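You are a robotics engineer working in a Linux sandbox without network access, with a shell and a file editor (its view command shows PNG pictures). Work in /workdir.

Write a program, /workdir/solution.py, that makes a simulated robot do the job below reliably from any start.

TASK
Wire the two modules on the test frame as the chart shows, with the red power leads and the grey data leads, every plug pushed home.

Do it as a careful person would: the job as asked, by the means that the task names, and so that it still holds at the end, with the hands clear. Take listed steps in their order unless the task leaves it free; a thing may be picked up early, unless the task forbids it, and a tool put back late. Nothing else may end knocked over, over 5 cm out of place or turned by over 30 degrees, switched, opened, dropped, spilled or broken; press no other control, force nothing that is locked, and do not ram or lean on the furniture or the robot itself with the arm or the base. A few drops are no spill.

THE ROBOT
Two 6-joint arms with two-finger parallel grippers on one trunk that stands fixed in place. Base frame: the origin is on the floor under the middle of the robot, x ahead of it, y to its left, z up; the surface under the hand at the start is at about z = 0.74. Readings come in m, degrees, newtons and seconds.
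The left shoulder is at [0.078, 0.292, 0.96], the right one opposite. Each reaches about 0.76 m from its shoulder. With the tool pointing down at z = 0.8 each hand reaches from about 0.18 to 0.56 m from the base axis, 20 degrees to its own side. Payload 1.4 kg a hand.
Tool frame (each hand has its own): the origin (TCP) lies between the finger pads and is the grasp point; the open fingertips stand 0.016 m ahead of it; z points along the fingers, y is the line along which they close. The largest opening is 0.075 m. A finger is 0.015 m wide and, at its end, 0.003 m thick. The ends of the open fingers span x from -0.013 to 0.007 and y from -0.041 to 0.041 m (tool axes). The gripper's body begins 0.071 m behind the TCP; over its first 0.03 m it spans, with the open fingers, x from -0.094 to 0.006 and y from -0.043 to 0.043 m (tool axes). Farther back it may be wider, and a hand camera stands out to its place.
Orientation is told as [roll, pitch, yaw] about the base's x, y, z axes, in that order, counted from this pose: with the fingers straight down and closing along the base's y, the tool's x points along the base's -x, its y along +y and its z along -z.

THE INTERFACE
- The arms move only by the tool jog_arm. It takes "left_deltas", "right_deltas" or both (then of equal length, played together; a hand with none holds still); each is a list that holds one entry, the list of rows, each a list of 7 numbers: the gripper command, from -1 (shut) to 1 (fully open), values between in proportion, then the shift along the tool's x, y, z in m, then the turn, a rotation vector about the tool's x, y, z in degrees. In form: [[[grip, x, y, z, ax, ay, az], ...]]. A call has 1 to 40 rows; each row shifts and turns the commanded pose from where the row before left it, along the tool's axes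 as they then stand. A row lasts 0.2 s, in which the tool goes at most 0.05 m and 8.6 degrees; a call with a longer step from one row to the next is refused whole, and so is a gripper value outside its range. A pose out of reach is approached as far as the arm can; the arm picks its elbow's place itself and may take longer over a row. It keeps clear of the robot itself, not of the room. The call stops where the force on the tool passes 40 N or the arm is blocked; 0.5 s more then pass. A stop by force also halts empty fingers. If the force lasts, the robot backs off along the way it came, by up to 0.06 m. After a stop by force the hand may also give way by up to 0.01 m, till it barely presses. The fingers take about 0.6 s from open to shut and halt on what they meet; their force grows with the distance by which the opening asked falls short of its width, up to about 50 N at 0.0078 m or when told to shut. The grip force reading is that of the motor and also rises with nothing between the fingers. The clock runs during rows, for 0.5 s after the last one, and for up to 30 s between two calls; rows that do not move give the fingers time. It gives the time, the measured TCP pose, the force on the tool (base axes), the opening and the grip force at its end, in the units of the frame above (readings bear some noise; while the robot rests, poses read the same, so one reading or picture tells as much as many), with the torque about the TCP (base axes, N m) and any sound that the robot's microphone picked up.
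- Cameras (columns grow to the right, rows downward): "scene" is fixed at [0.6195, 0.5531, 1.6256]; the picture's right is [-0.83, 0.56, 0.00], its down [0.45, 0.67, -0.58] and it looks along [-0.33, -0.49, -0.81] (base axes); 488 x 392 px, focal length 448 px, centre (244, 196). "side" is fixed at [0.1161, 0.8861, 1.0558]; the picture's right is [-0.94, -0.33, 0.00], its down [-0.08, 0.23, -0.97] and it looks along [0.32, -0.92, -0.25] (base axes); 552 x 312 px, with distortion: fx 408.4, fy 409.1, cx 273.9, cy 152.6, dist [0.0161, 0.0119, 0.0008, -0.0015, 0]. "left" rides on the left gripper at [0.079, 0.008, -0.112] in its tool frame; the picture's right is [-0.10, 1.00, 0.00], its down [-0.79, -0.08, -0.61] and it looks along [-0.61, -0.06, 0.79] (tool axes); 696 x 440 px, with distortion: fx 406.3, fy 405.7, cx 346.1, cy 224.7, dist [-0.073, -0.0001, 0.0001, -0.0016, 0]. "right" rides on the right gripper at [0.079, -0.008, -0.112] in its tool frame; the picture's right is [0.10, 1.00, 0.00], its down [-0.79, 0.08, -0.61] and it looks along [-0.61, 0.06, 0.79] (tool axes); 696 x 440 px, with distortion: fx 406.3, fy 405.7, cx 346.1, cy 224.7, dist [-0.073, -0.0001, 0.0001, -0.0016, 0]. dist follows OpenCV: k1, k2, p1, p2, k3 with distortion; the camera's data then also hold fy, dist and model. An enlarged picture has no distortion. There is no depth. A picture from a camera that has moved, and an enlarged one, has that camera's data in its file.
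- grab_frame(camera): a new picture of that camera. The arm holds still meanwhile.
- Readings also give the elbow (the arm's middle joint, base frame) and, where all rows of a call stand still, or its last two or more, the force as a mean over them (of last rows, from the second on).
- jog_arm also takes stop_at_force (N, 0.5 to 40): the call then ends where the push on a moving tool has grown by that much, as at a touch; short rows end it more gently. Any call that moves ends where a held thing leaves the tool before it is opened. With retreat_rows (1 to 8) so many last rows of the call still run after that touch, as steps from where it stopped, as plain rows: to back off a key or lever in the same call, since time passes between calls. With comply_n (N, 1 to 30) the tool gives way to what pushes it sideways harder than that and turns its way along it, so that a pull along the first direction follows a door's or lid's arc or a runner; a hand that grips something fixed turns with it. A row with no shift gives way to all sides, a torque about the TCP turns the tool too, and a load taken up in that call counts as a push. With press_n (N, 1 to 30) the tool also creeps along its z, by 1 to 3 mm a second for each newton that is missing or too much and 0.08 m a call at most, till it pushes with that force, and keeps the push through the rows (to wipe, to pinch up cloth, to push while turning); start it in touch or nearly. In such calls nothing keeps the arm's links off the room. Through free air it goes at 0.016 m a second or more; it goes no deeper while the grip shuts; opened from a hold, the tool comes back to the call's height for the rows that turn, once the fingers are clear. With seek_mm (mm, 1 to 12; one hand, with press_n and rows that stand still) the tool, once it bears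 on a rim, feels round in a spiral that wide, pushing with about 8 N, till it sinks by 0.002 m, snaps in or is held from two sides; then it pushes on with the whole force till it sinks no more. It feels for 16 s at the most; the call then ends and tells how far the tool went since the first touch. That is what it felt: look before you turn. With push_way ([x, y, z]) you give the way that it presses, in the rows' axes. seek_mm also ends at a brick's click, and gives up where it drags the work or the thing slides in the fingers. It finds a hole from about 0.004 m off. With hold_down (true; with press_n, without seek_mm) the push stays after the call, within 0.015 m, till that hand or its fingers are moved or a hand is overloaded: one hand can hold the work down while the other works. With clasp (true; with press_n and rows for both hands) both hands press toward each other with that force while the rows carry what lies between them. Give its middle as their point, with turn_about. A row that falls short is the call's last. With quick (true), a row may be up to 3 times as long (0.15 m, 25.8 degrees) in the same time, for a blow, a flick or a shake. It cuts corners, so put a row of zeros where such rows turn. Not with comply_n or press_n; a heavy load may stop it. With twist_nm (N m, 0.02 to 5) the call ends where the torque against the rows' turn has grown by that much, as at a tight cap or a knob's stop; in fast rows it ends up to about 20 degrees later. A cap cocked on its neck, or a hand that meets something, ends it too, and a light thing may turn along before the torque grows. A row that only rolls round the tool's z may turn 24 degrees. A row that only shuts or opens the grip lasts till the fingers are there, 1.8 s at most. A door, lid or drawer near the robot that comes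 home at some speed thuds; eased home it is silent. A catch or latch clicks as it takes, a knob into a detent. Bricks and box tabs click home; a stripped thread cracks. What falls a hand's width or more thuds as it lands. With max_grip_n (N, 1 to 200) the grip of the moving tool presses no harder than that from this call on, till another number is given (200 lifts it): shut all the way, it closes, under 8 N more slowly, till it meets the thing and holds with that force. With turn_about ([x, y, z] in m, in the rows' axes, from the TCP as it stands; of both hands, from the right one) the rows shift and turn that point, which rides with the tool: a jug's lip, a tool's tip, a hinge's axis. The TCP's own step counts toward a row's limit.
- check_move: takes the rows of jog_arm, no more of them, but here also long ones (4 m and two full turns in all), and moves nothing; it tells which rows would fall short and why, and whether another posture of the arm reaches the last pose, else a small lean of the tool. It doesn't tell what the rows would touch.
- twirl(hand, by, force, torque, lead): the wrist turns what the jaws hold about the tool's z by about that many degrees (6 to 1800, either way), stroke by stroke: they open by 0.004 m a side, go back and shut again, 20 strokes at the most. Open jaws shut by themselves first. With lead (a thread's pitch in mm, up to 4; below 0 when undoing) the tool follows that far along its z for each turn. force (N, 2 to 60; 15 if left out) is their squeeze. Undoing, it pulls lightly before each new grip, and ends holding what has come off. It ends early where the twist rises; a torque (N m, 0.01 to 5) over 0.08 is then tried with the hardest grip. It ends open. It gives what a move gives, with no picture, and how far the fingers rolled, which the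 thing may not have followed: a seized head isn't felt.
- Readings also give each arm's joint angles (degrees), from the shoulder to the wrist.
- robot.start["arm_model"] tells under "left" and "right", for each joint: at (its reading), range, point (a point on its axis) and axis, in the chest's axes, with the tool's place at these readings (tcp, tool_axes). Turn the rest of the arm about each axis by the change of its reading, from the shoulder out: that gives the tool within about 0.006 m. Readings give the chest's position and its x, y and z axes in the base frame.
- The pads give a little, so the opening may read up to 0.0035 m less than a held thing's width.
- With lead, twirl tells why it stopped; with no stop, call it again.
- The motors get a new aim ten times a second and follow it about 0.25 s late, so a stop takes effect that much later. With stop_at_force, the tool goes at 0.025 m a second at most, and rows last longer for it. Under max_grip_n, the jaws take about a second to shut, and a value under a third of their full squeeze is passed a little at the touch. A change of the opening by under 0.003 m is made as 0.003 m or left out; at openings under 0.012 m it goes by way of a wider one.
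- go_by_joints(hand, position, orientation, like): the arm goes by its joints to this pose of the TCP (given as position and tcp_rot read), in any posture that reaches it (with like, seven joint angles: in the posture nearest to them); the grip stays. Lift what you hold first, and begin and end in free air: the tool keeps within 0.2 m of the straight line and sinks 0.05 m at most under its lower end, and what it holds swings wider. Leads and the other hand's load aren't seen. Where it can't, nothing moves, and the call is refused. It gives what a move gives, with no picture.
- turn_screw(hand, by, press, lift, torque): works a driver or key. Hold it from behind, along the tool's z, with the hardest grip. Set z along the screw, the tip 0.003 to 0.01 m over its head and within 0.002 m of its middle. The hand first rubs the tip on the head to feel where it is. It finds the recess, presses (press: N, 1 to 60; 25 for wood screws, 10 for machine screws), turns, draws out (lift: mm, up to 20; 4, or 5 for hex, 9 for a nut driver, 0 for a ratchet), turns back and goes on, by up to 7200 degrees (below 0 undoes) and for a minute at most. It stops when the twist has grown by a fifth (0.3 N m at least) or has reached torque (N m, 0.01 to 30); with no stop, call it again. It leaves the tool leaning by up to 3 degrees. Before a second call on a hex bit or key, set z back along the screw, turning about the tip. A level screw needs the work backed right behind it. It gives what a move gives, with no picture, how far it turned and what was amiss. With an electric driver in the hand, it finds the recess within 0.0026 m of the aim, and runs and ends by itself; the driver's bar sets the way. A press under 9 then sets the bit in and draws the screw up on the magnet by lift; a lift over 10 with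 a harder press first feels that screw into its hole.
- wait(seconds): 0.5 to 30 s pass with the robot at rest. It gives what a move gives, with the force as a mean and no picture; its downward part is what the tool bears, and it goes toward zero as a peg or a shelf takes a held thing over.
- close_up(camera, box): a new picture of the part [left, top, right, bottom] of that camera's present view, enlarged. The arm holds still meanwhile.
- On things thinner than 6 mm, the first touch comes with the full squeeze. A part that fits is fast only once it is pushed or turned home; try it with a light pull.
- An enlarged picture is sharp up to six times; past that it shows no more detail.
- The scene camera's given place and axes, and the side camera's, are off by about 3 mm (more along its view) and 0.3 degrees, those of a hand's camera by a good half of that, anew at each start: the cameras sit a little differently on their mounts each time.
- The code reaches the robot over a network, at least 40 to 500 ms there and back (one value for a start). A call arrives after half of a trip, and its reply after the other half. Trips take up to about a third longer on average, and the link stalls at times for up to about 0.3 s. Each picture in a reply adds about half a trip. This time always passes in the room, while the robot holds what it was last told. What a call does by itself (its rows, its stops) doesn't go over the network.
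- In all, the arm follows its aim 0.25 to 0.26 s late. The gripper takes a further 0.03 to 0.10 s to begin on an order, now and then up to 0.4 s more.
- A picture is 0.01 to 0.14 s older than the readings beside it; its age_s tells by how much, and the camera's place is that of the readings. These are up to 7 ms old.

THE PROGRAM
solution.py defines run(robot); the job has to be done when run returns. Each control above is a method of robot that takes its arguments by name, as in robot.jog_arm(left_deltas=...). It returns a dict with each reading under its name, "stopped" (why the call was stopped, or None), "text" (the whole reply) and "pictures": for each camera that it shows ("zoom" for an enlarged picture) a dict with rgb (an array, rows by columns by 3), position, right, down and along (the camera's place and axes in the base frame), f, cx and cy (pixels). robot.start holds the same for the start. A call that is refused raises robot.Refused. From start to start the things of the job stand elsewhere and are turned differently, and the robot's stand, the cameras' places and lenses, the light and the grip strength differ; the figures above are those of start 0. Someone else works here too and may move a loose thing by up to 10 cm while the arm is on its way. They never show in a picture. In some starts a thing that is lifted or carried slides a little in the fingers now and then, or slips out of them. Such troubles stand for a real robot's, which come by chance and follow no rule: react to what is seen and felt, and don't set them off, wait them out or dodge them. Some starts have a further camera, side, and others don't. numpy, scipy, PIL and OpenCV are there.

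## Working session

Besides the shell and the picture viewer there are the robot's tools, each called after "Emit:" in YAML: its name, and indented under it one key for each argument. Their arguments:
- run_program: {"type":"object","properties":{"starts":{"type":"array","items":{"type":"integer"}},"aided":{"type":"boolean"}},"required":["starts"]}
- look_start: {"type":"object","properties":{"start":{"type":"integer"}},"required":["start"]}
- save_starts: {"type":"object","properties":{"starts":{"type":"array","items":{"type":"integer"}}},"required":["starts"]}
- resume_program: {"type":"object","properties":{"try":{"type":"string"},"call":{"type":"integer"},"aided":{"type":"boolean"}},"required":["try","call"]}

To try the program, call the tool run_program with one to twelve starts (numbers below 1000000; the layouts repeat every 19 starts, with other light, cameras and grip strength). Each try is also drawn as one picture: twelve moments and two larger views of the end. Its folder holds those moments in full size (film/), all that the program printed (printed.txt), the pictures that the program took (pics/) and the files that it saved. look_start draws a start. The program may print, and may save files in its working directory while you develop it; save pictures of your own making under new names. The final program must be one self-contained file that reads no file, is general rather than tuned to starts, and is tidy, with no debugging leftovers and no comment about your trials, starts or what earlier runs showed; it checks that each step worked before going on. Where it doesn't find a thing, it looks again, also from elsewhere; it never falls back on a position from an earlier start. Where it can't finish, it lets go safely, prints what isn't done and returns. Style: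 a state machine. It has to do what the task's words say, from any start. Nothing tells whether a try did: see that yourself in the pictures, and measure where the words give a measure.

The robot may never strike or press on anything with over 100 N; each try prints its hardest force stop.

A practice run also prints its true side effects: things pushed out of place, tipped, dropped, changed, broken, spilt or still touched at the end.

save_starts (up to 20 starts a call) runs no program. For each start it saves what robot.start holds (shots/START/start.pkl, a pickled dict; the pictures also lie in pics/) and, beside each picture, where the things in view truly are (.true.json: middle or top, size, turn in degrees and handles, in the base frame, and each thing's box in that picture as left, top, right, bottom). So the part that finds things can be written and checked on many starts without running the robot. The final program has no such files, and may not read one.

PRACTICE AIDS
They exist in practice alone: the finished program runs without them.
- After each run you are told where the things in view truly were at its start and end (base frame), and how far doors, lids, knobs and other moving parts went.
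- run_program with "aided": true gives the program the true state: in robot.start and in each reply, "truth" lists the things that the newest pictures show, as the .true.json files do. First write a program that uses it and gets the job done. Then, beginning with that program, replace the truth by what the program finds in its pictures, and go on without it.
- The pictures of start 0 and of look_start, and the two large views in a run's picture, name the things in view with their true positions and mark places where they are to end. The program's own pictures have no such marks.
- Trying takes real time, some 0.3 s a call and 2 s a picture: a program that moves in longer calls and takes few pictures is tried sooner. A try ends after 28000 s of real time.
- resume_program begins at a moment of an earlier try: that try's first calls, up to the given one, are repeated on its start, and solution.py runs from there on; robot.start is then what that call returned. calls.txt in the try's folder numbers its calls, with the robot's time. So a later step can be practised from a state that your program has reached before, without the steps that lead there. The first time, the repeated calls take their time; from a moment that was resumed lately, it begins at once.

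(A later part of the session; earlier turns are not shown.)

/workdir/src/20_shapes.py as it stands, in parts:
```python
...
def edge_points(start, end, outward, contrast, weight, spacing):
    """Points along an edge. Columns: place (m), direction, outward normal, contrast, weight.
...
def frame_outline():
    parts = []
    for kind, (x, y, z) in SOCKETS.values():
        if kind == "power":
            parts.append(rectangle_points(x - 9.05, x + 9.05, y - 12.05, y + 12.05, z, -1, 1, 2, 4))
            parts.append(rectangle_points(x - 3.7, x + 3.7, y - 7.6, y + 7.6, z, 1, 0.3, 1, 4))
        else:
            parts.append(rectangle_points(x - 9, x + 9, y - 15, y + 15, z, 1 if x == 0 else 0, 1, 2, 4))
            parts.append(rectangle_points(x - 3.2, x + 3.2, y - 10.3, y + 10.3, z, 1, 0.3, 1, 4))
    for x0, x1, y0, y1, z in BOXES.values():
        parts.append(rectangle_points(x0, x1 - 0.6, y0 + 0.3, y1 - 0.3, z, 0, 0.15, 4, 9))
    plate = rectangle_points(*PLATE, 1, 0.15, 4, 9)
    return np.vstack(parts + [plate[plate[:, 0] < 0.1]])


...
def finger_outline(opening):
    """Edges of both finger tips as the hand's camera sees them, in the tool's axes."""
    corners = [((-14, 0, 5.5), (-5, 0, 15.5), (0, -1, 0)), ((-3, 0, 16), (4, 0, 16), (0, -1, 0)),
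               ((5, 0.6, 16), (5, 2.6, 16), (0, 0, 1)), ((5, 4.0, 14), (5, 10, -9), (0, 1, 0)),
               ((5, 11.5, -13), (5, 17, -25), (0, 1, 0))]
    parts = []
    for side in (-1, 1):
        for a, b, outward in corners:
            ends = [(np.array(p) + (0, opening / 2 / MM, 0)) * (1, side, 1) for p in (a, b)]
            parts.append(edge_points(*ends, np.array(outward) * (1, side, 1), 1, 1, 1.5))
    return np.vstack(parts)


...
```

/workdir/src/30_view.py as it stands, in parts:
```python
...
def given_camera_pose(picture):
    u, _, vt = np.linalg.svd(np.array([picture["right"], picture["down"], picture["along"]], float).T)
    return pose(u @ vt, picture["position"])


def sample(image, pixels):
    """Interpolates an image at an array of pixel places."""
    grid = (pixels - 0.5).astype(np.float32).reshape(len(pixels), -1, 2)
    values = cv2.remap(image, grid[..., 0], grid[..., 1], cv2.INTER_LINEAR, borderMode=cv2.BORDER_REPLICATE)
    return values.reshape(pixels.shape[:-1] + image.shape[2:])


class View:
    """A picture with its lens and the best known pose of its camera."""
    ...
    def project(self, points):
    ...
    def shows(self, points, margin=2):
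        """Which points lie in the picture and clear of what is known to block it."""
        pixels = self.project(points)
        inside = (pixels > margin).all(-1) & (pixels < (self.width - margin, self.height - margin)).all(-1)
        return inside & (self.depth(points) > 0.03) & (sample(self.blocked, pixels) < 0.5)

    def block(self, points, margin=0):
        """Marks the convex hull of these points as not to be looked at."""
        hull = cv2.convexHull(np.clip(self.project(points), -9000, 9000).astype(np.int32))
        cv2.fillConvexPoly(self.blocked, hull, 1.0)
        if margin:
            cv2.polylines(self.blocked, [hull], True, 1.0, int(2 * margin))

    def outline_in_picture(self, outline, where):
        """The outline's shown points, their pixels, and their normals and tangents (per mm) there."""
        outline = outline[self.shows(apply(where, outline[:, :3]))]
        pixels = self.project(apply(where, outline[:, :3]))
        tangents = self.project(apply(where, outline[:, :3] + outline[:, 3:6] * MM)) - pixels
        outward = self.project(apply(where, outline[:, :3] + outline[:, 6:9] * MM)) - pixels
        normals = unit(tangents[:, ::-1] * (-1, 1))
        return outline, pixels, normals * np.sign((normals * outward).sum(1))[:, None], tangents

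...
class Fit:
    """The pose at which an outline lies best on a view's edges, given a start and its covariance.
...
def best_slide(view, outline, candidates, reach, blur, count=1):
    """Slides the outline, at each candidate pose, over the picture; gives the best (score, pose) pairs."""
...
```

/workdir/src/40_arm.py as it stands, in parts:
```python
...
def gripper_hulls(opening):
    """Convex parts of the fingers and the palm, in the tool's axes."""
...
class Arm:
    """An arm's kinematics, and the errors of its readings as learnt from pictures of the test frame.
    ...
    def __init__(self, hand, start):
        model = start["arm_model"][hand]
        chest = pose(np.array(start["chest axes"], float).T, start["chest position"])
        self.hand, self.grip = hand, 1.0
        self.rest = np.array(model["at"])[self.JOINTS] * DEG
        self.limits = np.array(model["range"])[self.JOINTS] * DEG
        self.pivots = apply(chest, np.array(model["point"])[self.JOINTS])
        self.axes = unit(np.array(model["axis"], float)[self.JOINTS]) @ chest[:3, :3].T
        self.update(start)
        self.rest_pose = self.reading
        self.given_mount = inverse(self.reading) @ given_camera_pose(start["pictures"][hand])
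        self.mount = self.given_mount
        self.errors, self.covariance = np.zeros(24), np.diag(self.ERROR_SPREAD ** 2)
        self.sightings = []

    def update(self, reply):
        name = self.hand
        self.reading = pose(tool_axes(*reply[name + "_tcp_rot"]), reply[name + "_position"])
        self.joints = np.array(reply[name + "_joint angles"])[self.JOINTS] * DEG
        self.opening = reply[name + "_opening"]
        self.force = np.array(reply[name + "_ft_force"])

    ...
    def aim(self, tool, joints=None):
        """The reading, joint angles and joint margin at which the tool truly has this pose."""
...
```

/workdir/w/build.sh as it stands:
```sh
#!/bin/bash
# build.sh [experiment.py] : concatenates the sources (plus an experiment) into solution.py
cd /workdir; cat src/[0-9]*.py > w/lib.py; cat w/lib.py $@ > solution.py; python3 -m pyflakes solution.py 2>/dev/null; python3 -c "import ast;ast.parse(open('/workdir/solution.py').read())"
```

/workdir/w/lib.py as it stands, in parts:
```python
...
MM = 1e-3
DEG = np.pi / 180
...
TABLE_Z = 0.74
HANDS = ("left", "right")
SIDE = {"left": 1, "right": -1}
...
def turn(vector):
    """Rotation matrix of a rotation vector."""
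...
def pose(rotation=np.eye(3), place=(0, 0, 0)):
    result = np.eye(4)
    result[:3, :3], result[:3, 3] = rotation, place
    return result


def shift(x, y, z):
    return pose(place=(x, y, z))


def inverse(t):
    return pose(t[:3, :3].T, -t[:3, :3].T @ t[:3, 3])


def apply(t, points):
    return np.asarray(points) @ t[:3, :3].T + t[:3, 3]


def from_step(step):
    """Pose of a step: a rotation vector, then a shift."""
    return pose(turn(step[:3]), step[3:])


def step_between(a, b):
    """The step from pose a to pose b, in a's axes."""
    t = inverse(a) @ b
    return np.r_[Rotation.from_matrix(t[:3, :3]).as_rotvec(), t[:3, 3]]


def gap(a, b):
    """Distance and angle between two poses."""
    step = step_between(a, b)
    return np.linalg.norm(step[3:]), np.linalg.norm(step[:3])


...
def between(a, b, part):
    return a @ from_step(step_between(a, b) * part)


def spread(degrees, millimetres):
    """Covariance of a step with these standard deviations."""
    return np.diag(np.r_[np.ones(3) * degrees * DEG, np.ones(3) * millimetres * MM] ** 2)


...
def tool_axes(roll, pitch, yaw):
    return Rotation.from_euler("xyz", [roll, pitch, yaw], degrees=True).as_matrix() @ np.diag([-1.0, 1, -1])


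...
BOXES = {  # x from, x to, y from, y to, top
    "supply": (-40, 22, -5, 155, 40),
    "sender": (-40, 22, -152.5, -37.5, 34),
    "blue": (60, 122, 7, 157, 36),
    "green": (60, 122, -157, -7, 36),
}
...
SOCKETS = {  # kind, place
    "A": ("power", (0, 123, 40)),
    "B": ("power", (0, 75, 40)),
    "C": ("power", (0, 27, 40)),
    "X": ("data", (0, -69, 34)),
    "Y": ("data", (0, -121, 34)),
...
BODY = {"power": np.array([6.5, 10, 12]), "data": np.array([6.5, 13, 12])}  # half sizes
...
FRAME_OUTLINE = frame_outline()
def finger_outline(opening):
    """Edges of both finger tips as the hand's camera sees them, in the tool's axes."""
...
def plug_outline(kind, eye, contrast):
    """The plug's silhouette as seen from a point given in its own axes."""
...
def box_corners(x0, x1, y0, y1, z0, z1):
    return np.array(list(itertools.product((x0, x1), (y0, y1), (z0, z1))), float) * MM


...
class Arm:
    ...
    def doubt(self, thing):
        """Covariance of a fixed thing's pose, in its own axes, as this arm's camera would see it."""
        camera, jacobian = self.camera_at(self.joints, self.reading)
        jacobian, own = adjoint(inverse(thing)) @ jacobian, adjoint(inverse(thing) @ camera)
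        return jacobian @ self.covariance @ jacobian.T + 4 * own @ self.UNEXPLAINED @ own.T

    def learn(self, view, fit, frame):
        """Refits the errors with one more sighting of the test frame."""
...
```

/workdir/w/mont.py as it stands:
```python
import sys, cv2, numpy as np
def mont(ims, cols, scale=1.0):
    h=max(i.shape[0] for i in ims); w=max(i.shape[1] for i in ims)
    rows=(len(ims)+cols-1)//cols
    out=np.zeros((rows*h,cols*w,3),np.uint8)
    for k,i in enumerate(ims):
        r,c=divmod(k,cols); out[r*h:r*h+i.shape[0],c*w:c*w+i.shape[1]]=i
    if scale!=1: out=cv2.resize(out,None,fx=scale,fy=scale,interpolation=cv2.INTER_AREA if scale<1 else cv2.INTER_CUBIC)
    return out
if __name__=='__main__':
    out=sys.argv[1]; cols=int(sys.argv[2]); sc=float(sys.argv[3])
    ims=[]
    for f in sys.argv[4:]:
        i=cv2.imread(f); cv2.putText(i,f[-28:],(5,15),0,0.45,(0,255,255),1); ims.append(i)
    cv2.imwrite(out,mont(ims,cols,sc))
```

```bash
cd /workdir && python3 - <<'E'
s=open('src/20_shapes.py').read()
a=s.index('    corners = [((-14');b=s.index('    parts = []\n    for side in (-1, 1):')
s=s[:a]+'''    corners = [((-16.8, 0.4, 5.2), (-7.7, 0.4, 15.1), -Y), ((-4.9, 0.3, 16.3), (2.1, 0.3, 16.5), -Y),
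               ((5.4, 0.5, 15.0), (5.8, 2.5, 15.3), Z), ((5.0, 3.7, 12.7), (4.1, 8.5, -10.5), Y),
               ((4.8, 9.7, -14.8), (5.4, 14.2, -27.2), Y)]
'''+s[b:]
s=s.replace("parts.append(edge_points(*ends, np.array(outward) * (1, side, 1), 1, 1, 1.5))","parts.append(edge_points(*ends, outward * (1, side, 1), 0, 1, 1.5))")
open('src/20_shapes.py','w').write(s)
E
cat > src/50_rig.py <<'E'
# ---------------------------------------------------------------- moving and looking

class Rig:
    """The robot's controls, in terms of true poses."""

    def __init__(self, robot):
        self.robot = robot
        self.arms = {hand: Arm(hand, robot.start) for hand in HANDS}

    def other(self, arm):
        return self.arms[HANDS[arm.hand == "left"]]

    def jog(self, arm, steps, **options):
        rows = [[float(arm.grip), *map(float, step[3:]), *map(float, step[:3] / DEG)] for step in steps]
        reply = self.robot.jog_arm(**{arm.hand + "_deltas": [rows]}, **options)
        for each in self.arms.values():
            each.update(reply)
        return reply

    def move(self, arm, *tools, stride=0.03, swing=7, rest=1, **options):
        """Takes the tool through these poses, by at most stride (m) and swing (degrees) a row."""
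        steps, here, joints = [], arm.reading, arm.joints
        for tool in tools:
            there, joints, _ = arm.aim(tool, joints)
            distance, angle = gap(here, there)
            count = int(max(1, np.ceil(distance / stride), np.ceil(angle / DEG / swing)))
            stations = [between(here, there, k / count) for k in range(count + 1)]
            steps += [step_between(a, b) for a, b in zip(stations, stations[1:])]
            here = there
        steps += [np.zeros(6)] * rest
        for first in range(0, len(steps), 40):
            reply = self.jog(arm, steps[first:first + 40], **options)
            if reply["stopped"]:
                break
        return reply

    def set_opening(self, arm, opening, **options):
        arm.grip = float(np.clip(opening / 0.0375 - 1, -1, 1))
        return self.jog(arm, [np.zeros(6)] * 3, **options)

    def picture(self, camera, box=None):
        if box is None:
            return self.robot.grab_frame(camera=camera)["pictures"][camera]
        return self.robot.close_up(camera=camera, box=box)["pictures"]["zoom"]

    def look(self, arm, points=None, blocking=True):
        """A view from this arm's camera, enlarged to the given points."""
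        box = None if points is None else View(arm.lens, arm.camera).box_round(points)
        picture = self.picture(arm.hand, box)
        arm.reading = given_camera_pose(picture) @ inverse(arm.given_mount)
        view = View(picture, arm.camera)
        if blocking:
            for hull in gripper_hulls(arm.opening):
                view.block(apply(arm.tool, hull), 3)
        return view
E
python3 - <<'E'
s=open('/workdir/src/30_view.py').read()
s=s.replace('''    def outline_in_picture(''','''    def box_round(self, points):
        """A part of the picture, of the picture's shape, that holds these points."""
        pixels, size = self.project(points), np.array([self.width, self.height])
        half = size / 2 * np.clip((np.ptp(pixels, axis=0) / size).max(), 1 / 6, 1)
        middle = np.clip((pixels.min(0) + pixels.max(0)) / 2, half, size - half)
        return [round(float(value)) for value in (*(middle - half), *(middle + half))]

    def outline_in_picture(''')
open('/workdir/src/30_view.py','w').write(s)
s=open('/workdir/src/40_arm.py').read()
s=s.replace('''        self.given_mount = inverse(self.reading) @ given_camera_pose(start["pictures"][hand])
''','''        self.lens = start["pictures"][hand]
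        self.given_mount = inverse(self.reading) @ given_camera_pose(self.lens)
''')
open('/workdir/src/40_arm.py','w').write(s)
E
cat > w/e1.py <<'E'

def run(robot):
    np.set_printoptions(precision=2,suppress=True,linewidth=200)
    r=Rig(robot);a=r.arms['left']
    r.move(r.arms['right'],pose(tool_axes(0,0,0),(.28,-.33,1.0)))
    T=pose(tool_axes(0,-45,0),(.40,.1,.86))
    def show(t,rep=None):
        d=a.reading[:3,3]-T[:3,3];print(t,d*1e3,step_between(T,a.reading)[:3]/DEG,a.force,rep and rep['stopped'] or '')
    r.move(a,T);show('move')
    for k in range(2): a.update(robot.wait(seconds=1));show('wait')
    for k in range(2): r.jog(a,[np.zeros(6)]*2);show('zero')
    for k in range(2): r.move(a,T);show('again')
    for d in (X,-X,Y,-Y,Z,-Z):
        for k in range(3):
            p=a.reading[:3,3].copy();r.jog(a,[np.r_[0,0,0,a.reading[:3,:3].T@d*.5e-3],np.zeros(6)]);print('  step',d,(a.reading[:3,3]-p)*1e3,a.force)
    for d in (X,-X,Y,-Y,Z,-Z):
            p=a.reading[:3,3].copy();r.jog(a,[np.r_[0,0,0,a.reading[:3,:3].T@d*2e-3],np.zeros(6)]);q=a.reading[:3,3].copy();a.update(robot.wait(seconds=1));print('  step2',d,(q-p)*1e3,(a.reading[:3,3]-p)*1e3,a.force)
E
w/build.sh w/e1.py
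```

```text
(no output)
```

Emit:
run_program:
  starts: [0]

```text
start 0: the program ran to its end; ended at 49 s after 38 calls; force stops 0; side effects: none; picture: runs/006_start0/film.png
truly, at the start (base frame, m): red power lead middle [0.411, 0.375, 0.743]; power plug middle [0.296, 0.388, 0.746], turned -86.0 degrees; power plug middle [0.299, 0.346, 0.746], turned -86.0 degrees; red power lead middle [0.39, 0.228, 0.743]; power plug middle [0.293, 0.249, 0.746], turned -116.0 degrees; power plug middle [0.274, 0.212, 0.746], turned -116.0 degrees; grey data lead middle [0.495, -0.204, 0.743]; data plug middle [0.387, -0.182, 0.746], turned -99.0 degrees; data plug middle [0.381, -0.223, 0.746], turned -99.0 degrees; grey data lead middle [0.336, -0.208, 0.744]; data plug middle [0.247, -0.153, 0.746], turned -64.0 degrees; data plug middle [0.266, -0.19, 0.746], turned -64.0 degrees; wiring chart middle [0.71, -0.032, 0.873], turned -102.0 degrees
truly, at the end (base frame, m): red power lead middle [0.411, 0.375, 0.743]; power plug middle [0.296, 0.388, 0.746], turned -86.0 degrees; power plug middle [0.299, 0.346, 0.746], turned -86.0 degrees; red power lead middle [0.39, 0.228, 0.743]; power plug middle [0.293, 0.249, 0.746], turned -116.0 degrees; power plug middle [0.274, 0.212, 0.746], turned -116.0 degrees; grey data lead middle [0.495, -0.204, 0.743]; data plug middle [0.387, -0.182, 0.746], turned -99.0 degrees; data plug middle [0.381, -0.223, 0.746], turned -99.0 degrees; grey data lead middle [0.336, -0.208, 0.744]; data plug middle [0.247, -0.153, 0.746], turned -64.0 degrees; data plug middle [0.266, -0.19, 0.746], turned -64.0 degrees; wiring chart middle [0.71, -0.032, 0.873], turned -102.0 degrees
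move [-0.6  0.   0.6] [-0.04  0.1  -0.14] [ 0.3 -1.2  1.1] 
wait [-0.8  0.1  0.4] [-0.14  0.2  -0.14] [-0.2 -0.3  1. ] 
wait [-0.9  0.1  0.3] [-0.14  0.2  -0.14] [-0.1 -0.2  0.5] 
zero [-0.9  0.1  0.3] [-0.14  0.2  -0.14] [0.5 0.  0.3] 
zero [-0.9  0.1  0.2] [-0.14  0.2  -0.14] [0.4 0.5 0.4] 
again [ 0.2 -0.6  0.5] [-0.04  0.2  -0.14] [-1.3  1.   0.5] 
again [ 0.   0.3 -1.3] [ 0.14 -0.3   0.14] [ 0.7  0.4 -0.3] 
  step [1. 0. 0.] [ 0.7 -0.3  0.8] [-1.   0.8 -0.6]
  step [1. 0. 0.] [0. 0. 0.] [-1.5  0.  -0.4]
  step [1. 0. 0.] [1.4 0.3 0.2] [-2.5  1.4  0.5]
  step [-1. -0. -0.] [0. 0. 0.] [-0.9  0.2  0.8]
  step [-1. -0. -0.] [-0.7  0.6  0.1] [ 1.6 -1.9 -0.9]
  step [-1. -0. -0.] [-0.1  0.   0. ] [ 1.8 -0.8 -0.3]
  step [0. 1. 0.] [-1.   0.4 -0.7] [ 1.2 -1.5  0.1]
  step [0. 1. 0.] [-0.1  0.1  0. ] [ 0.7 -1.8  0.4]
  step [0. 1. 0.] [ 0.5  1.  -0.5] [ 1.  -1.6 -0.9]
  step [-0. -1. -0.] [-0.5 -0.7 -0.2] [-1.8  0.8  0.5]
  step [-0. -1. -0.] [0.1 0.  0. ] [-0.9  0.4  0.1]
  step [-0. -1. -0.] [ 0.8 -2.   0.9] [-0.9  1.5  0.5]
  step [0. 0. 1.] [ 0.  -0.1  0.1] [-0.4  1.2  0.4]
  step [0. 0. 1.] [0.  0.  0.4] [ 0.7 -0.3 -1.7]
  step [0. 0. 1.] [0.  0.  0.2] [ 0.7  0.3 -0.1]
  step [-0. -0. -1.] [ 0.   0.  -0.1] [ 0.  -0.2 -0.3]
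  step [-0. -0. -1.] [0. 0. 0.] [0.8 0.4 0.2]
  step [-0. -0. -1.] [0. 0. 0.] [0.7 0.4 0.3]
  step2 [1. 0. 0.] [ 1.1  1.  -0.8] [ 1.2  0.9 -0.8] [-1.6  0.4 -0.1]
  step2 [-1. -0. -0.] [-1.6 -0.3 -0.2] [-1.6 -0.2 -0.2] [ 1.5 -1.7 -1.5]
  step2 [0. 1. 0.] [0.6 2.  0.1] [0.6 2.  0.1] [ 2.5 -1.6 -0.3]
  step2 [-0. -1. -0.] [-1.  -1.7 -0.2] [-1.  -1.7 -0.2] [-1.3  1.2  1.2]
  step2 [0. 0. 1.] [ 0.9 -0.6  1.3] [ 1.  -0.7  1.4] [-0.6 -0.3 -1.4]
  step2 [-0. -0. -1.] [-0.3  0.2 -0.9] [-0.4  0.3 -1. ] [-0.3 -0.4  0.7]
```

```bash
cd /workdir && python3 - <<'E'
s=open('src/30_view.py').read()
s=s.replace('''    def outline_in_picture(''','''    def from_above(self, low, high, z, step):
        """The picture laid on a level rectangle (rows along x), which cells it shows, and their places."""
        x, y = np.meshgrid(*(np.arange(a, b, step) for a, b in zip(low, high)), indexing="ij")
        places = np.dstack([x, y, np.full_like(x, z)])
        return sample(self.rgb, self.project(places)), self.shows(places), places

    def outline_in_picture(''')
open('src/30_view.py','w').write(s)
E
cat > src/60_sight.py <<'E'
# ---------------------------------------------------------------- finding the test frame

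def find_frame(view):
    """The test frame's rough pose, from the colours of its boxes; None if they aren't there."""
    step = 2 * MM
    colours, shown, places = view.from_above((0.15, -0.4), (0.7, 0.45), TABLE_Z + 37 * MM, step)
    red, green, blue = np.moveaxis(colours / (colours.sum(2, keepdims=True) + 30), 2, 0)
    marks = {"blue": blue - red, "green": 2 * (green - np.maximum(red, blue)),
             "sender": np.minimum(red, green) - blue - 0.1}
    x, y = np.meshgrid(np.arange(-80, 160, step / MM), np.arange(-200, 200, step / MM), indexing="ij")
    best_score, best = 0.04, None
    for yaw in np.arange(-24, 25, 2) * DEG:
        u, v = x * np.cos(yaw) + y * np.sin(yaw), y * np.cos(yaw) - x * np.sin(yaw)
        scores = 0
        for name, mark in marks.items():
            x0, x1, y0, y1, _ = BOXES[name]
            inside = ((u > x0) & (u < x1) & (v > y0) & (v < y1)).astype(np.float32)
            mark = (np.clip(mark, 0, 0.2) * shown).astype(np.float32)
            scores = scores + cv2.matchTemplate(mark, inside - inside.mean(), cv2.TM_CCORR) / inside.sum() / 3
        if scores.max() > best_score:
            corner = places[np.unravel_index(scores.argmax(), scores.shape)]
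            best_score = scores.max()
            best = pose(turn(Z * yaw), (corner[0] + 80 * MM, corner[1] + 200 * MM, TABLE_Z))
    return best


def levelled(frame):
    return pose(turn(Z * np.arctan2(frame[1, 0], frame[0, 0])), (*frame[:2, 3], TABLE_Z))


def fit_frame(view, frame, doubt):
    """Fits the frame's outline near its expected pose, searching as widely as the doubt asks for."""
    def outline(_):
        return FRAME_OUTLINE

    points = apply(frame, FRAME_OUTLINE[::9, :3])
    points = points[view.shows(points)]
    if len(points) < 3:
        return None
    tries = [frame @ from_step(sign * step) for step in np.linalg.cholesky(doubt).T for sign in (-1, 1)]
    moved = [view.project(apply(each @ inverse(frame), points)) - view.project(points) for each in tries]
    blur = np.sqrt((np.array(moved) ** 2).sum((0, 2)).mean() / 2)
    millimetre = view.focal[0] * MM / view.depth(points).mean()
    starts = [frame]
    if blur > 0.7 * millimetre:
        middle, along = points.mean(0), view.pose[:3, 2]
        wide = blur > 6 * millimetre
        candidates = [pose(place=middle + along * depth) @ pose(turn(along * roll * DEG)) @ pose(place=-middle) @ frame
                      for roll in (np.arange(-7.5, 8, 1.5) if wide else (-1, 0, 1))
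                      for depth in ((-0.015, 0, 0.015) if wide else (0,))]
        found = best_slide(view, outline, candidates, min(3 * blur + 4, 90), max(1.2, 0.8 * millimetre), 2)
        starts += [where for _, where in found]
    reaches = np.maximum(np.array([3.5, 2.5, 1.6, 1.2, 1.0]) * millimetre, (4, 3.5, 3, 2.5, 2.5))
    return max((Fit(view, outline, start, doubt, reaches, frame) for start in starts), key=lambda fit: fit.amount)


def fit_fingers(view, arm):
    """The fingers' true pose, from their outline in the arm's own picture."""
    def outline(_):
        return finger_outline(arm.opening)

    tool, scale = arm.camera @ inverse(arm.given_mount), view.focal[0] / 400
    candidates = [tool @ shift(-0.6 * depth, 0, 0.8 * depth) for depth in (-0.004, 0, 0.004)]
    start = pose(tool[:3, :3], best_slide(view, outline, candidates, 22 * scale, scale)[0][1][:3, 3])
    return Fit(view, outline, start, spread(0.15, 3), np.array([4, 2.5, 2, 1.5]) * scale, tool)
E
cat > w/spy.py <<'E'

import pickle as _pk
np.set_printoptions(precision=1,suppress=True,linewidth=200)
class Spy:
    def __init__(s,robot):
        s.r=robot;s.start=robot.start;s.Refused=robot.Refused;s.f=open('spy.pkl','wb');_pk.dump(s.start,s.f);s.n=0
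    def __getattr__(s,name):
        def call(**k):
            s.n+=1
            try: rep=getattr(s.r,name)(**k)
            except s.Refused as e:
                _pk.dump((name,k,str(e)),s.f);s.f.flush();raise
            _pk.dump((name,k,rep),s.f);s.f.flush();return rep
        return call
_N=[0]
def dots(v,*fs,name=None,gain=None,text=''):
    gain=gain or min(3,150/max(20,np.percentile(v.rgb,70)))
    im=np.clip(v.rgb[:,:,::-1]*gain*(1-.25*v.blocked[...,None]),0,255).astype(np.uint8).copy()
    for f in fs:
      if f is not None and f.amount:
        for p,a in zip(v.project(apply(f.pose,f.points[:,:3])),f.agrees): cv2.circle(im,tuple(map(int,np.clip((p-.5)*8,-9e4,9e4))),9,(0,255,0) if a else (0,0,255),-1,cv2.LINE_AA,3)
    cv2.putText(im,f'{_N[0]} {name} {text}',(5,430),0,.6,(0,255,255),2)
    if name: cv2.imwrite(f'v{_N[0]:03d}_{name}.jpg',im);_N[0]+=1
    return im
def sv(step): return step*np.r_[[1/DEG]*3,[1e3]*3]
E
cat > w/cal_e.py <<'E'

def sight(r,a,pts=None,name='frame'):
    v=r.look(a,pts);f=fit_frame(v,r.frame,a.doubt(r.frame))
    if f is None: print('no frame');return v,f
    ok=f.support>.4 and f.amount>20
    print(a.hand,name,sv(step_between(inverse(r.frame)@v.pose,inverse(f.pose)@v.pose)),'sup %.2f am %d'%(f.support,f.amount),ok)
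    dots(v,f,name=name)
    if ok: a.learn(v,f,r.frame)
    return v,f
def park(r,a): r.move(a,pose(tool_axes(0,0,0),(.28,.34*SIDE[a.hand],1.0)),stride=.045)
def calibrate(r,hands=HANDS):
    for h in HANDS[::-1]: park(r,r.arms[h])
    v=View(r.picture('scene'));F=find_frame(v)
    v=View(r.picture('scene',v.box_round(apply(F,box_corners(-70,140,-180,180,0,40)))))
    f=fit_frame(v,F,np.diag(np.r_[.3*DEG,.3*DEG,2*DEG,.008,.008,.002]**2));dots(v,f,name='scene');r.frame=F=levelled(f.pose);print('frame',F[:3,3]*1e3,F[1,0]/DEG,f.support)
    for h in hands:
        a=r.arms[h];s=SIDE[h]
        v=r.look(a,apply(a.tool,box_corners(-20,10,-62,62,-20,20)),False);f=fit_fingers(v,a);dots(v,f,name='fing')
        print('fingers',sv(step_between(a.tool,f.pose)),f.support);a.mount=inverse(f.pose)@a.camera
        a.grip=-1
        for rpy,p in(((0,5,0),(-.05,.04,.22)),((0,30,0),(-.02,.08,.16)),((0,-40,0),(.02,.08,.14)),((0,-40,0),(.06,-.06,.14)),((0,10,-40*s),(-.02,.1,.16)),((0,15,30*s),(-.02,-.05,.17))):
            T=F@pose(tool_axes(*rpy),np.array(p)*(1,s,1));print('margin %.0f'%(a.aim(T,a.joints)[2]/DEG),end=' ')
            r.move(a,T,stride=.04);sight(r,a)
        print(a.errors[:12]/DEG,sv(a.errors[12:18]),sv(a.errors[18:]))
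        a.grip=1;park(r,a)
E
cat > w/e2.py <<'E'

def run(robot):
    r=Rig(Spy(robot));calibrate(r)
E
w/build.sh w/spy.py w/cal_e.py w/e2.py
```

```text
(no output)
```

Emit:
run_program:
  starts: [0]

```text
start 0: the program ran to its end; ended at 65 s after 32 calls; force stops 0; side effects: none; picture: runs/007_start0/film.png
truly, at the start (base frame, m): red power lead middle [0.411, 0.375, 0.743]; power plug middle [0.296, 0.388, 0.746], turned -86.0 degrees; power plug middle [0.299, 0.346, 0.746], turned -86.0 degrees; red power lead middle [0.39, 0.228, 0.743]; power plug middle [0.293, 0.249, 0.746], turned -116.0 degrees; power plug middle [0.274, 0.212, 0.746], turned -116.0 degrees; grey data lead middle [0.495, -0.204, 0.743]; data plug middle [0.387, -0.182, 0.746], turned -99.0 degrees; data plug middle [0.381, -0.223, 0.746], turned -99.0 degrees; grey data lead middle [0.336, -0.208, 0.744]; data plug middle [0.247, -0.153, 0.746], turned -64.0 degrees; data plug middle [0.266, -0.19, 0.746], turned -64.0 degrees; wiring chart middle [0.71, -0.032, 0.873], turned -102.0 degrees
truly, at the end (base frame, m): red power lead middle [0.411, 0.375, 0.743]; power plug middle [0.296, 0.388, 0.746], turned -86.0 degrees; power plug middle [0.299, 0.346, 0.746], turned -86.0 degrees; red power lead middle [0.39, 0.228, 0.743]; power plug middle [0.293, 0.249, 0.746], turned -116.0 degrees; power plug middle [0.274, 0.212, 0.746], turned -116.0 degrees; grey data lead middle [0.495, -0.204, 0.743]; data plug middle [0.387, -0.182, 0.746], turned -99.0 degrees; data plug middle [0.381, -0.223, 0.746], turned -99.0 degrees; grey data lead middle [0.336, -0.208, 0.744]; data plug middle [0.247, -0.153, 0.746], turned -64.0 degrees; data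 plug middle [0.266, -0.19, 0.746], turned -64.0 degrees; power supply middle [0.525, 0.625, 0.755], turned -87.0 degrees
frame [369.7  37.3 740. ] 0.04450112199883343 0.9863731656184487
fingers [-0.   0.1  0.   3.2 -0.5  0.2] 0.9878048780487805
margin 7 left frame [ -4.4  -2.7   2.4  -4.  -11.4   1.4] sup 0.96 am 216 True
margin -17 left frame [-0.3 -0.2 -0.3  0.9 -0.9  1.4] sup 0.97 am 175 True
margin 51 left frame [ 0.  -0.  -0.1 -0.   0.8 -0.2] sup 0.94 am 142 True
margin 57 left frame [-0.   0.   0.1  0.1  0.3  0.7] sup 0.99 am 87 True
margin 7 left frame [-0.1 -0.3  0.1 -1.2  0.4  0.3] sup 0.98 am 150 True
margin 2 left frame [-0.1  0.  -0.1  0.5 -0.5  0.2] sup 0.98 am 187 True
[ 0.4 -0.4 -0.4 -3.   1.  -3.   0.   0.8  1.1  6.9  0.6  0. ] [ 0.  -0.5  0.1 -8.2 -3.9 -5.1] [ 0.  -0.2  0.  -3.6 -0.9 -0.3]
fingers [ 0.   0.   0.   3.4 -4.3 -2.1] 0.9634146341463414
margin -0 right frame [-1.2  2.7  1.1  0.9 -5.7  2. ] sup 0.97 am 215 True
margin -57 right frame [-0.   0.1  0.   0.1 -0.1 -0.3] sup 0.97 am 212 True
margin 60 right frame [ 0.4 -0.1 -0.8 -4.3  2.2 -2.5] sup 0.98 am 146 True
margin 43 right frame [ 0.1  0.  -0.2 -0.2 -0.9  0.4] sup 0.99 am 79 True
margin 1 right frame [-0.1  0.2  0.2  1.8 -0.8  0.2] sup 0.99 am 129 True
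margin -57 right frame [-0.1 -0.   0.1 -0.3 -0.  -0.3] sup 0.99 am 146 True
[-0.5 -0.7  0.9 -2.6 -2.2 -1.1  0.   1.2  1.4  9.3  0.2 -0. ] [-0.1 -0.5 -0.1 -0.6 -2.7 -1.4] [ 0.  -0.3 -0.  -2.4  1.7  2.8]
```

```bash
cd /workdir && python3 w/mont.py w/a.png 4 0.5 runs/007_start0/v0*.jpg
```

```text
(no output)
```

View /workdir/w/a.png

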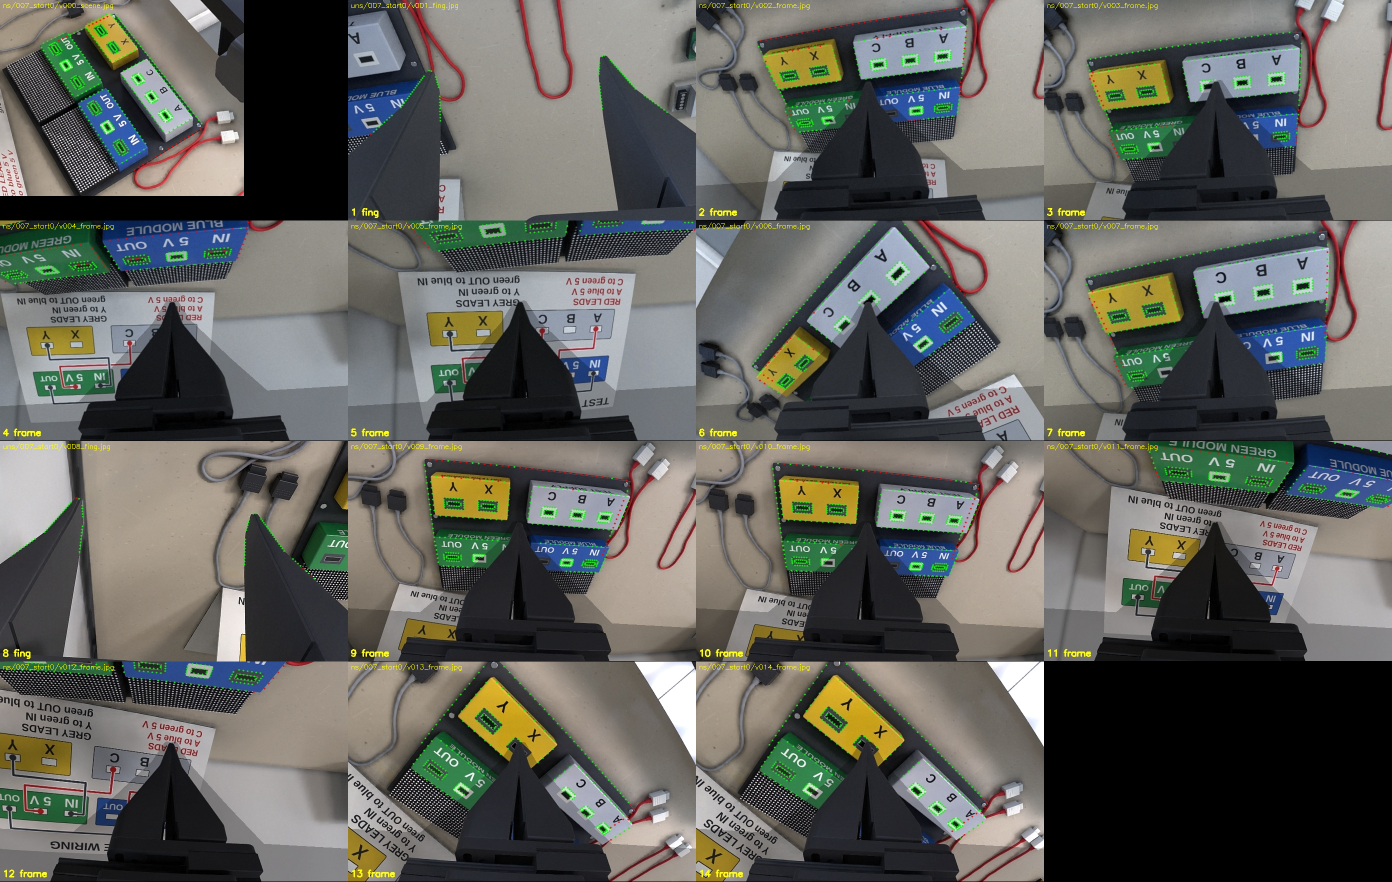

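```bash
cd /workdir && cat > w/pick_e.py <<'E'

def lying(x,y,heading):
    z=np.array([np.cos(heading),np.sin(heading),0]);return pose(np.c_[Z,np.cross(z,Z),z],(x,y,TABLE_Z+6.5*MM))
def hold(lean,low=-5,front=10):
    R=turn(Y*(lean-90)*DEG);c=np.array([(5,0,16),(-6.5,0,16),(-16.8,0,5.2)])@R.T
    return pose(R,np.array([low-c[:,0].min(),0,front-c[:,2].max()])*MM)
CON={'power':-1,'data':1}
LY=np.diag(np.r_[10*DEG,1*DEG,1*DEG,.0015,.01,.01]**2)
def fit_plug(v,kind,guess,reach,cov=LY,angles=np.arange(-10,11,2.5),axis=X):
    ol=lambda e:plug_outline(kind,e,CON[kind]);mm=v.focal[0]*MM/v.depth(guess[:3,3])
    b=best_slide(v,ol,[guess@pose(turn(axis*k*DEG)) for k in angles],reach*mm,max(1.2,.5*mm),2)
    fs=[Fit(v,ol,T,cov,np.maximum(np.array([2.2,1.5,1,.7])*mm,2.5),guess) for _,T in b]
    return max(fs,key=lambda f:f.amount)
def snap(r,cam,pts,name):
    v=View(r.robot.start['pictures'][cam]);v=View(r.picture(cam,v.box_round(pts)));dots(v,name=name);return v
def cube(p,s): return np.array(p)+box_corners(-s,s,-s,s,-s,s)
def pick(r,a,kind,P,lean=44):
    G=hold(lean);r.move(a,shift(0,0,.12)@P@hold(25),stride=.04)
    r.set_opening(a,(2*BODY[kind][1]+12)*MM)
    for up in(.05,.018):
        r.move(a,shift(0,0,up)@P@G,stride=.015);v=r.look(a,cube(P[:3,3],28));f=fit_plug(v,kind,P,12 if up>.03 else 4);dots(v,f,name='plug')
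        print('plug',sv(step_between(P,f.pose)),'%.2f'%f.support,'margin %.0f'%(a.aim(P@G,a.joints)[2]/DEG));n=f.pose[:3,2];c=f.pose[:3,3]
        P=lying(c[0],c[1],np.arctan2(n[1],n[0]));P[2,3]=c[2]
    rep=r.move(a,P@G,stride=.006);print('down',sv(step_between(P@G,a.tool)),a.force,rep['stopped'])
    rep=r.set_opening(a,0);print('shut',a.opening,a.force,sv(step_between(P@G,a.tool)),rep['stopped'])
    H=inverse(a.tool)@P
    snap(r,'side' if 'side' in r.robot.start['pictures'] else 'scene',cube(P[:3,3],60),'side')
    rep=r.move(a,shift(0,0,.06)@P@G,stride=.015);print('up',a.opening,a.force,rep['stopped'])
    return in_hand(r,a,kind,H)[0]
def in_hand(r,a,kind,H,size=30):
    P=a.tool@H;v=r.look(a,cube(P[:3,3],size));cov=np.diag(np.r_[2*DEG,6*DEG,2*DEG,.003,.0015,.003]**2)
    f=fit_plug(v,kind,P,4,cov,np.arange(-9,10,3),Y);dots(v,f,name='hand');print('in hand',sv(step_between(P,f.pose)),'%.2f %d'%(f.support,f.amount),sv(np.sqrt(np.diag(f.covariance))))
    return inverse(a.tool)@f.pose,v
def seated(F,name): return F@pose(np.c_[-X,Y,-Z],np.array(SOCKETS[name][1])*MM+Z*12*MM)
E
cat > w/e3.py <<'E'

def run(robot):
    r=Rig(Spy(robot));calibrate(r,['left']);a=r.arms['left'];F=r.frame
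    H=pick(r,a,'power',lying(.298,.346,184*DEG))
    S=seated(F,'blue 5 V');Hi=inverse(H)
    r.move(a,shift(0,0,.07)@a.tool,shift(-.03,.03,.08)@S@Hi,shift(0,0,.03)@S@Hi,stride=.02,swing=5);print('over',a.force,a.opening)
    snap(r,'side',cube(S[:3,3],130),'side');snap(r,'scene',cube(S[:3,3],130),'scene')
    sight(r,a);H,v=in_hand(r,a,'power',H)
    r.move(a,shift(0,0,.013)@S@inverse(H),stride=.01);sight(r,a);sight(r,a,cube(S[:3,3],40));H,v=in_hand(r,a,'power',H)
    print('off',sv(step_between(S,a.tool@H)))
    snap(r,'side',cube(S[:3,3],40),'side');snap(r,'scene',cube(S[:3,3],40),'scene')
    _pk.dump((r.arms,F,H),open('/workdir/w/state.pkl','wb'));print('calls',r.robot.n)
E
w/build.sh w/spy.py w/cal_e.py w/pick_e.py w/e3.py
```

```text
(no output)
```

Emit:
run_program:
  starts: [0]

```text
start 0: the program crashed; ended at 57 s after 40 calls; force stops 0; side effects: none; picture: runs/008_start0/film.png
truly, at the start (base frame, m): red power lead middle [0.411, 0.375, 0.743]; power plug middle [0.296, 0.388, 0.746], turned -86.0 degrees; power plug middle [0.299, 0.346, 0.746], turned -86.0 degrees; red power lead middle [0.39, 0.228, 0.743]; power plug middle [0.293, 0.249, 0.746], turned -116.0 degrees; power plug middle [0.274, 0.212, 0.746], turned -116.0 degrees; grey data lead middle [0.495, -0.204, 0.743]; data plug middle [0.387, -0.182, 0.746], turned -99.0 degrees; data plug middle [0.381, -0.223, 0.746], turned -99.0 degrees; grey data lead middle [0.336, -0.208, 0.744]; data plug middle [0.247, -0.153, 0.746], turned -64.0 degrees; data plug middle [0.266, -0.19, 0.746], turned -64.0 degrees; wiring chart middle [0.71, -0.032, 0.873], turned -102.0 degrees
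truly, at the end (base frame, m): red power lead middle [0.411, 0.376, 0.743]; power plug middle [0.296, 0.388, 0.746], turned -86.0 degrees; power plug middle [0.299, 0.347, 0.746], turned -85.0 degrees; red power lead middle [0.39, 0.228, 0.743]; power plug middle [0.293, 0.249, 0.746], turned -116.0 degrees; power plug middle [0.274, 0.212, 0.746], turned -116.0 degrees; grey data lead middle [0.495, -0.204, 0.743]; data plug middle [0.387, -0.182, 0.746], turned -99.0 degrees; data plug middle [0.381, -0.223, 0.746], turned -99.0 degrees; grey data lead middle [0.336, -0.208, 0.744]; data plug middle [0.247, -0.153, 0.746], turned -64.0 degrees; data plug middle [0.266, -0.19, 0.746], turned -64.0 degrees; wiring chart middle [0.71, -0.032, 0.873], turned -102.0 degrees
frame [369.7  37.3 740. ] 0.04435068232735299 0.9863731656184487
fingers [-0.   0.1  0.   3.2 -0.5  0.2] 0.975609756097561
margin 7 left frame [ -4.4  -2.7   2.5  -4.6 -11.8   1.2] sup 0.96 am 214 True
margin -17 left frame [-0.3 -0.3 -0.2  1.  -0.9  1.3] sup 0.98 am 172 True
margin 51 left frame [ 0.   0.2 -0.1  0.5  1.1 -0.1] sup 0.95 am 141 True
margin 57 left frame [-0.1 -0.2  0.1 -0.4  0.2 -0.1] sup 0.99 am 87 True
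margin 7 left frame [-0.1 -0.3 -0.1 -1.   0.7  0.5] sup 0.99 am 153 True
margin 1 left frame [-0.   0.1 -0.1  0.8 -0.2  0.4] sup 0.97 am 178 True
[ 0.5 -0.1 -0.7 -3.1  1.  -2.9  0.   0.6  0.8  7.3  0.2  0. ] [ 0.  -0.5  0.1 -9.  -3.3 -3.7] [-0.  -0.2  0.  -3.1 -0.5 -0.1]
plug [-0.4 -0.2 -0.5 -0.9 -1.  -1.9] 1.00 margin 2
plug [ 0.1 -0.3 -0.5 -0.8 -0.4 -0.5] 1.00 margin 2
down [-0.1  1.3 -0.2  8.3  0.6 -7.7] [ 4.4  1.2 13.5] None
shut 0.0 [ 0.8 -0.4 12.4] [-0.2  1.8 -0.1 10.3  1.1 -7.6] None
up 0.0 [ 3.7 -0.2 -2.3] None
in hand [ 0.5 -5.  -1.3 -1.3  2.  -1.2] 0.92 23 [0.5 2.1 0.9 2.7 0.1 1. ]
over [ 2.2  0.5 -1.1] 0.0
no frame
in hand [-0.6 -1.9 -0.2 -0.8 -0.2 -1.3] 0.95 18 [0.7 2.1 0.9 2.7 0.2 1.1]
left frame [-0.1  0.1 -0.   1.  -0.2 -1. ] sup 0.92 am 112 True
left frame [ 0.1  0.1 -0.1  0.4  0.3  0. ] sup 0.93 am 73 True
in hand [  0.4 -10.7   0.4  -0.4   1.5   0. ] 0.86 12 [0.9 2.2 1.6 2.5 0.3 1.6]
off [  0.6 -10.7   0.4   1.9   1.9 -17.1]
Traceback (most recent call last):
  File "solution.py", line 725, in run
    _pk.dump((r.arms,F,H),open('/workdir/w/state.pkl','wb'));print('calls',r.robot.n)
    ~~~~~~~~^^^^^^^^^^^^^^^^^^^^^^^^^^^^^^^^^^^^^^^^^^^^^^^^
_pickle.PicklingError: Can't pickle <class '<run_path>.Arm'>: import of module '<run_path>' failed
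```

```bash
cd /workdir && python3 w/mont.py w/a.png 2 1 runs/008_start0/v0{08,09,10,11}*.jpg
```

```text
(no output)
```

View /workdir/w/a.png

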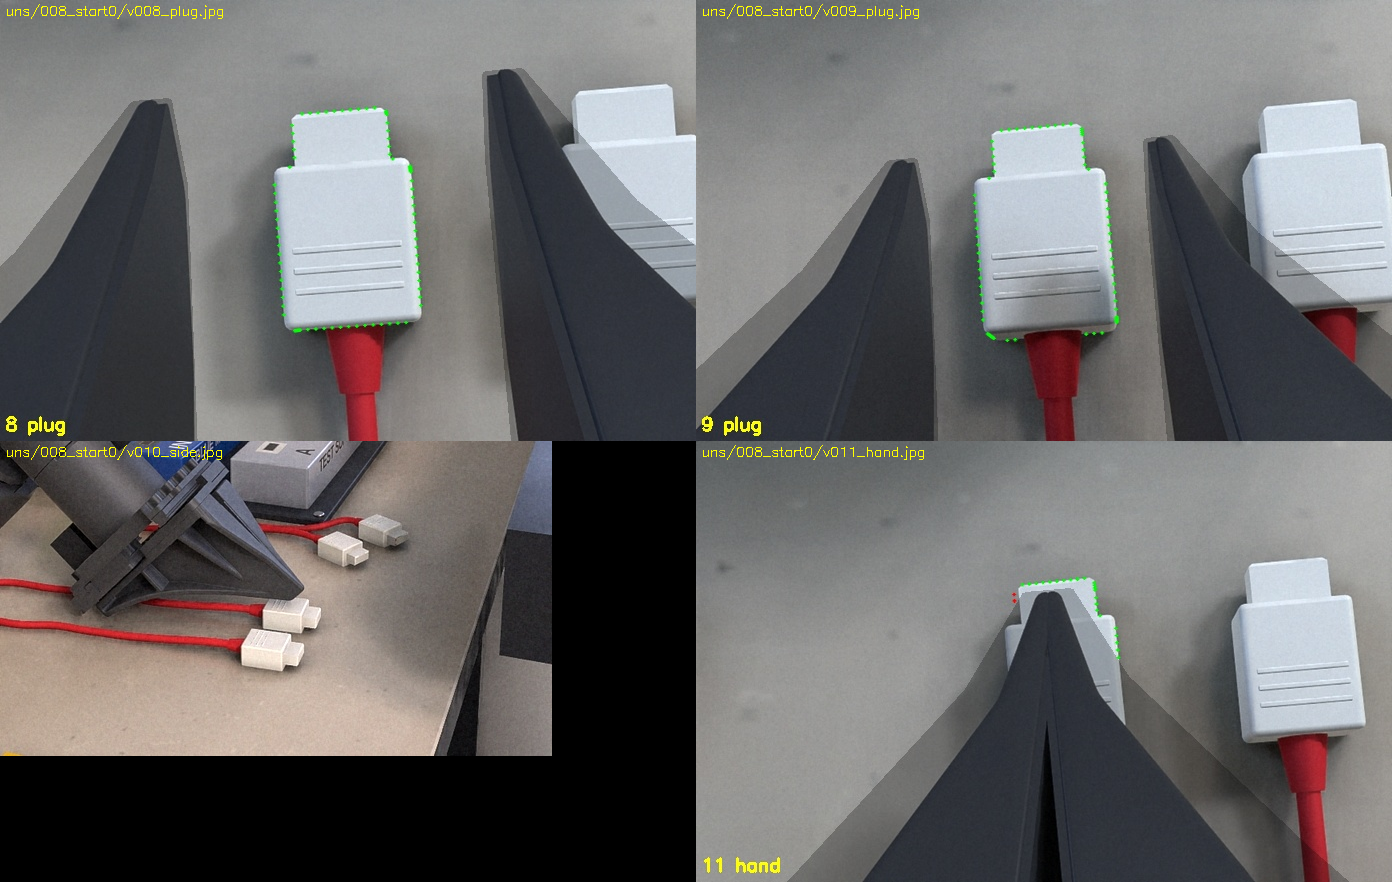

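```bash
cd /workdir/w && cat > rd.py <<'E'
import pickle
def read(run):
    f=open(f'/workdir/runs/{run}/spy.pkl','rb');st=pickle.load(f);L=[]
    while True:
        try: L.append(pickle.load(f))
        except Exception: return st,L
E
python3 - <<'E'
from lib import *
from rd import read
st,L=read('008_start0')
for i,(n,k,r) in enumerate(L):
    if 20<i<30: print(i+1,n,{a:b for a,b in k.items() if 'deltas' not in a},r.get('left_position'),r.get('left_tcp_rot'),r.get('left_ft_force'),r.get('left_ft_torque'),r.get('left_joint angles'))
p=[r for n,k,r in L if k.get('camera')=='side'][0]['pictures']['zoom']
im=cv2.resize(p['rgb'][:,:,::-1][:230,20:360],None,fx=4,fy=4,interpolation=cv2.INTER_CUBIC)
cv2.imwrite('a.png',np.clip((im/255.)**.6*300,0,255).astype(np.uint8))
E
```

```text
22 close_up {'camera': 'left', 'box': [254, 140, 446, 262]} None None None None None
23 jog_arm {} [0.3076, 0.344, 0.7896] [2.0, 49.0, 8.2] [-2.1, -0.8, 0.9] [-0.04, -0.01, 0.01] [-8.5, 66.0, 0.0, 75.1, 87.8, 92.3, -0.2]
24 close_up {'camera': 'left', 'box': [218, 108, 480, 274]} None None None None None
25 jog_arm {} [0.3088, 0.3451, 0.7824] [2.4, 50.3, 8.7] [4.4, 1.2, 13.5] [0.22, -1.72, -0.02] [-8.7, 68.7, 0.0, 72.7, 89.0, 92.4, 0.0]
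26 jog_arm {} [0.3074, 0.3455, 0.7838] [2.4, 50.8, 8.6] [0.8, -0.4, 12.4] [0.17, -1.45, -0.03] [-8.8, 68.7, 0.0, 72.9, 89.2, 92.5, -0.1]
27 close_up {'camera': 'side', 'box': [166, 191, 380, 312]} None None None None None
28 jog_arm {} [0.3076, 0.3443, 0.797] [1.7, 48.3, 8.1] [3.7, -0.2, -2.3] [-0.02, 0.02, 0.02] [-8.7, 64.3, 0.0, 76.2, 87.8, 92.1, -0.4]
29 close_up {'camera': 'left', 'box': [193, 100, 491, 288]} None None None None None
30 jog_arm {} [0.3067, 0.3444, 0.8034] [1.8, 47.7, 8.2] [2.2, 0.5, -1.1] [-0.01, 0.01, 0.0] [-8.7, 62.6, 0.0, 77.4, 87.7, 92.2, -0.3]
```

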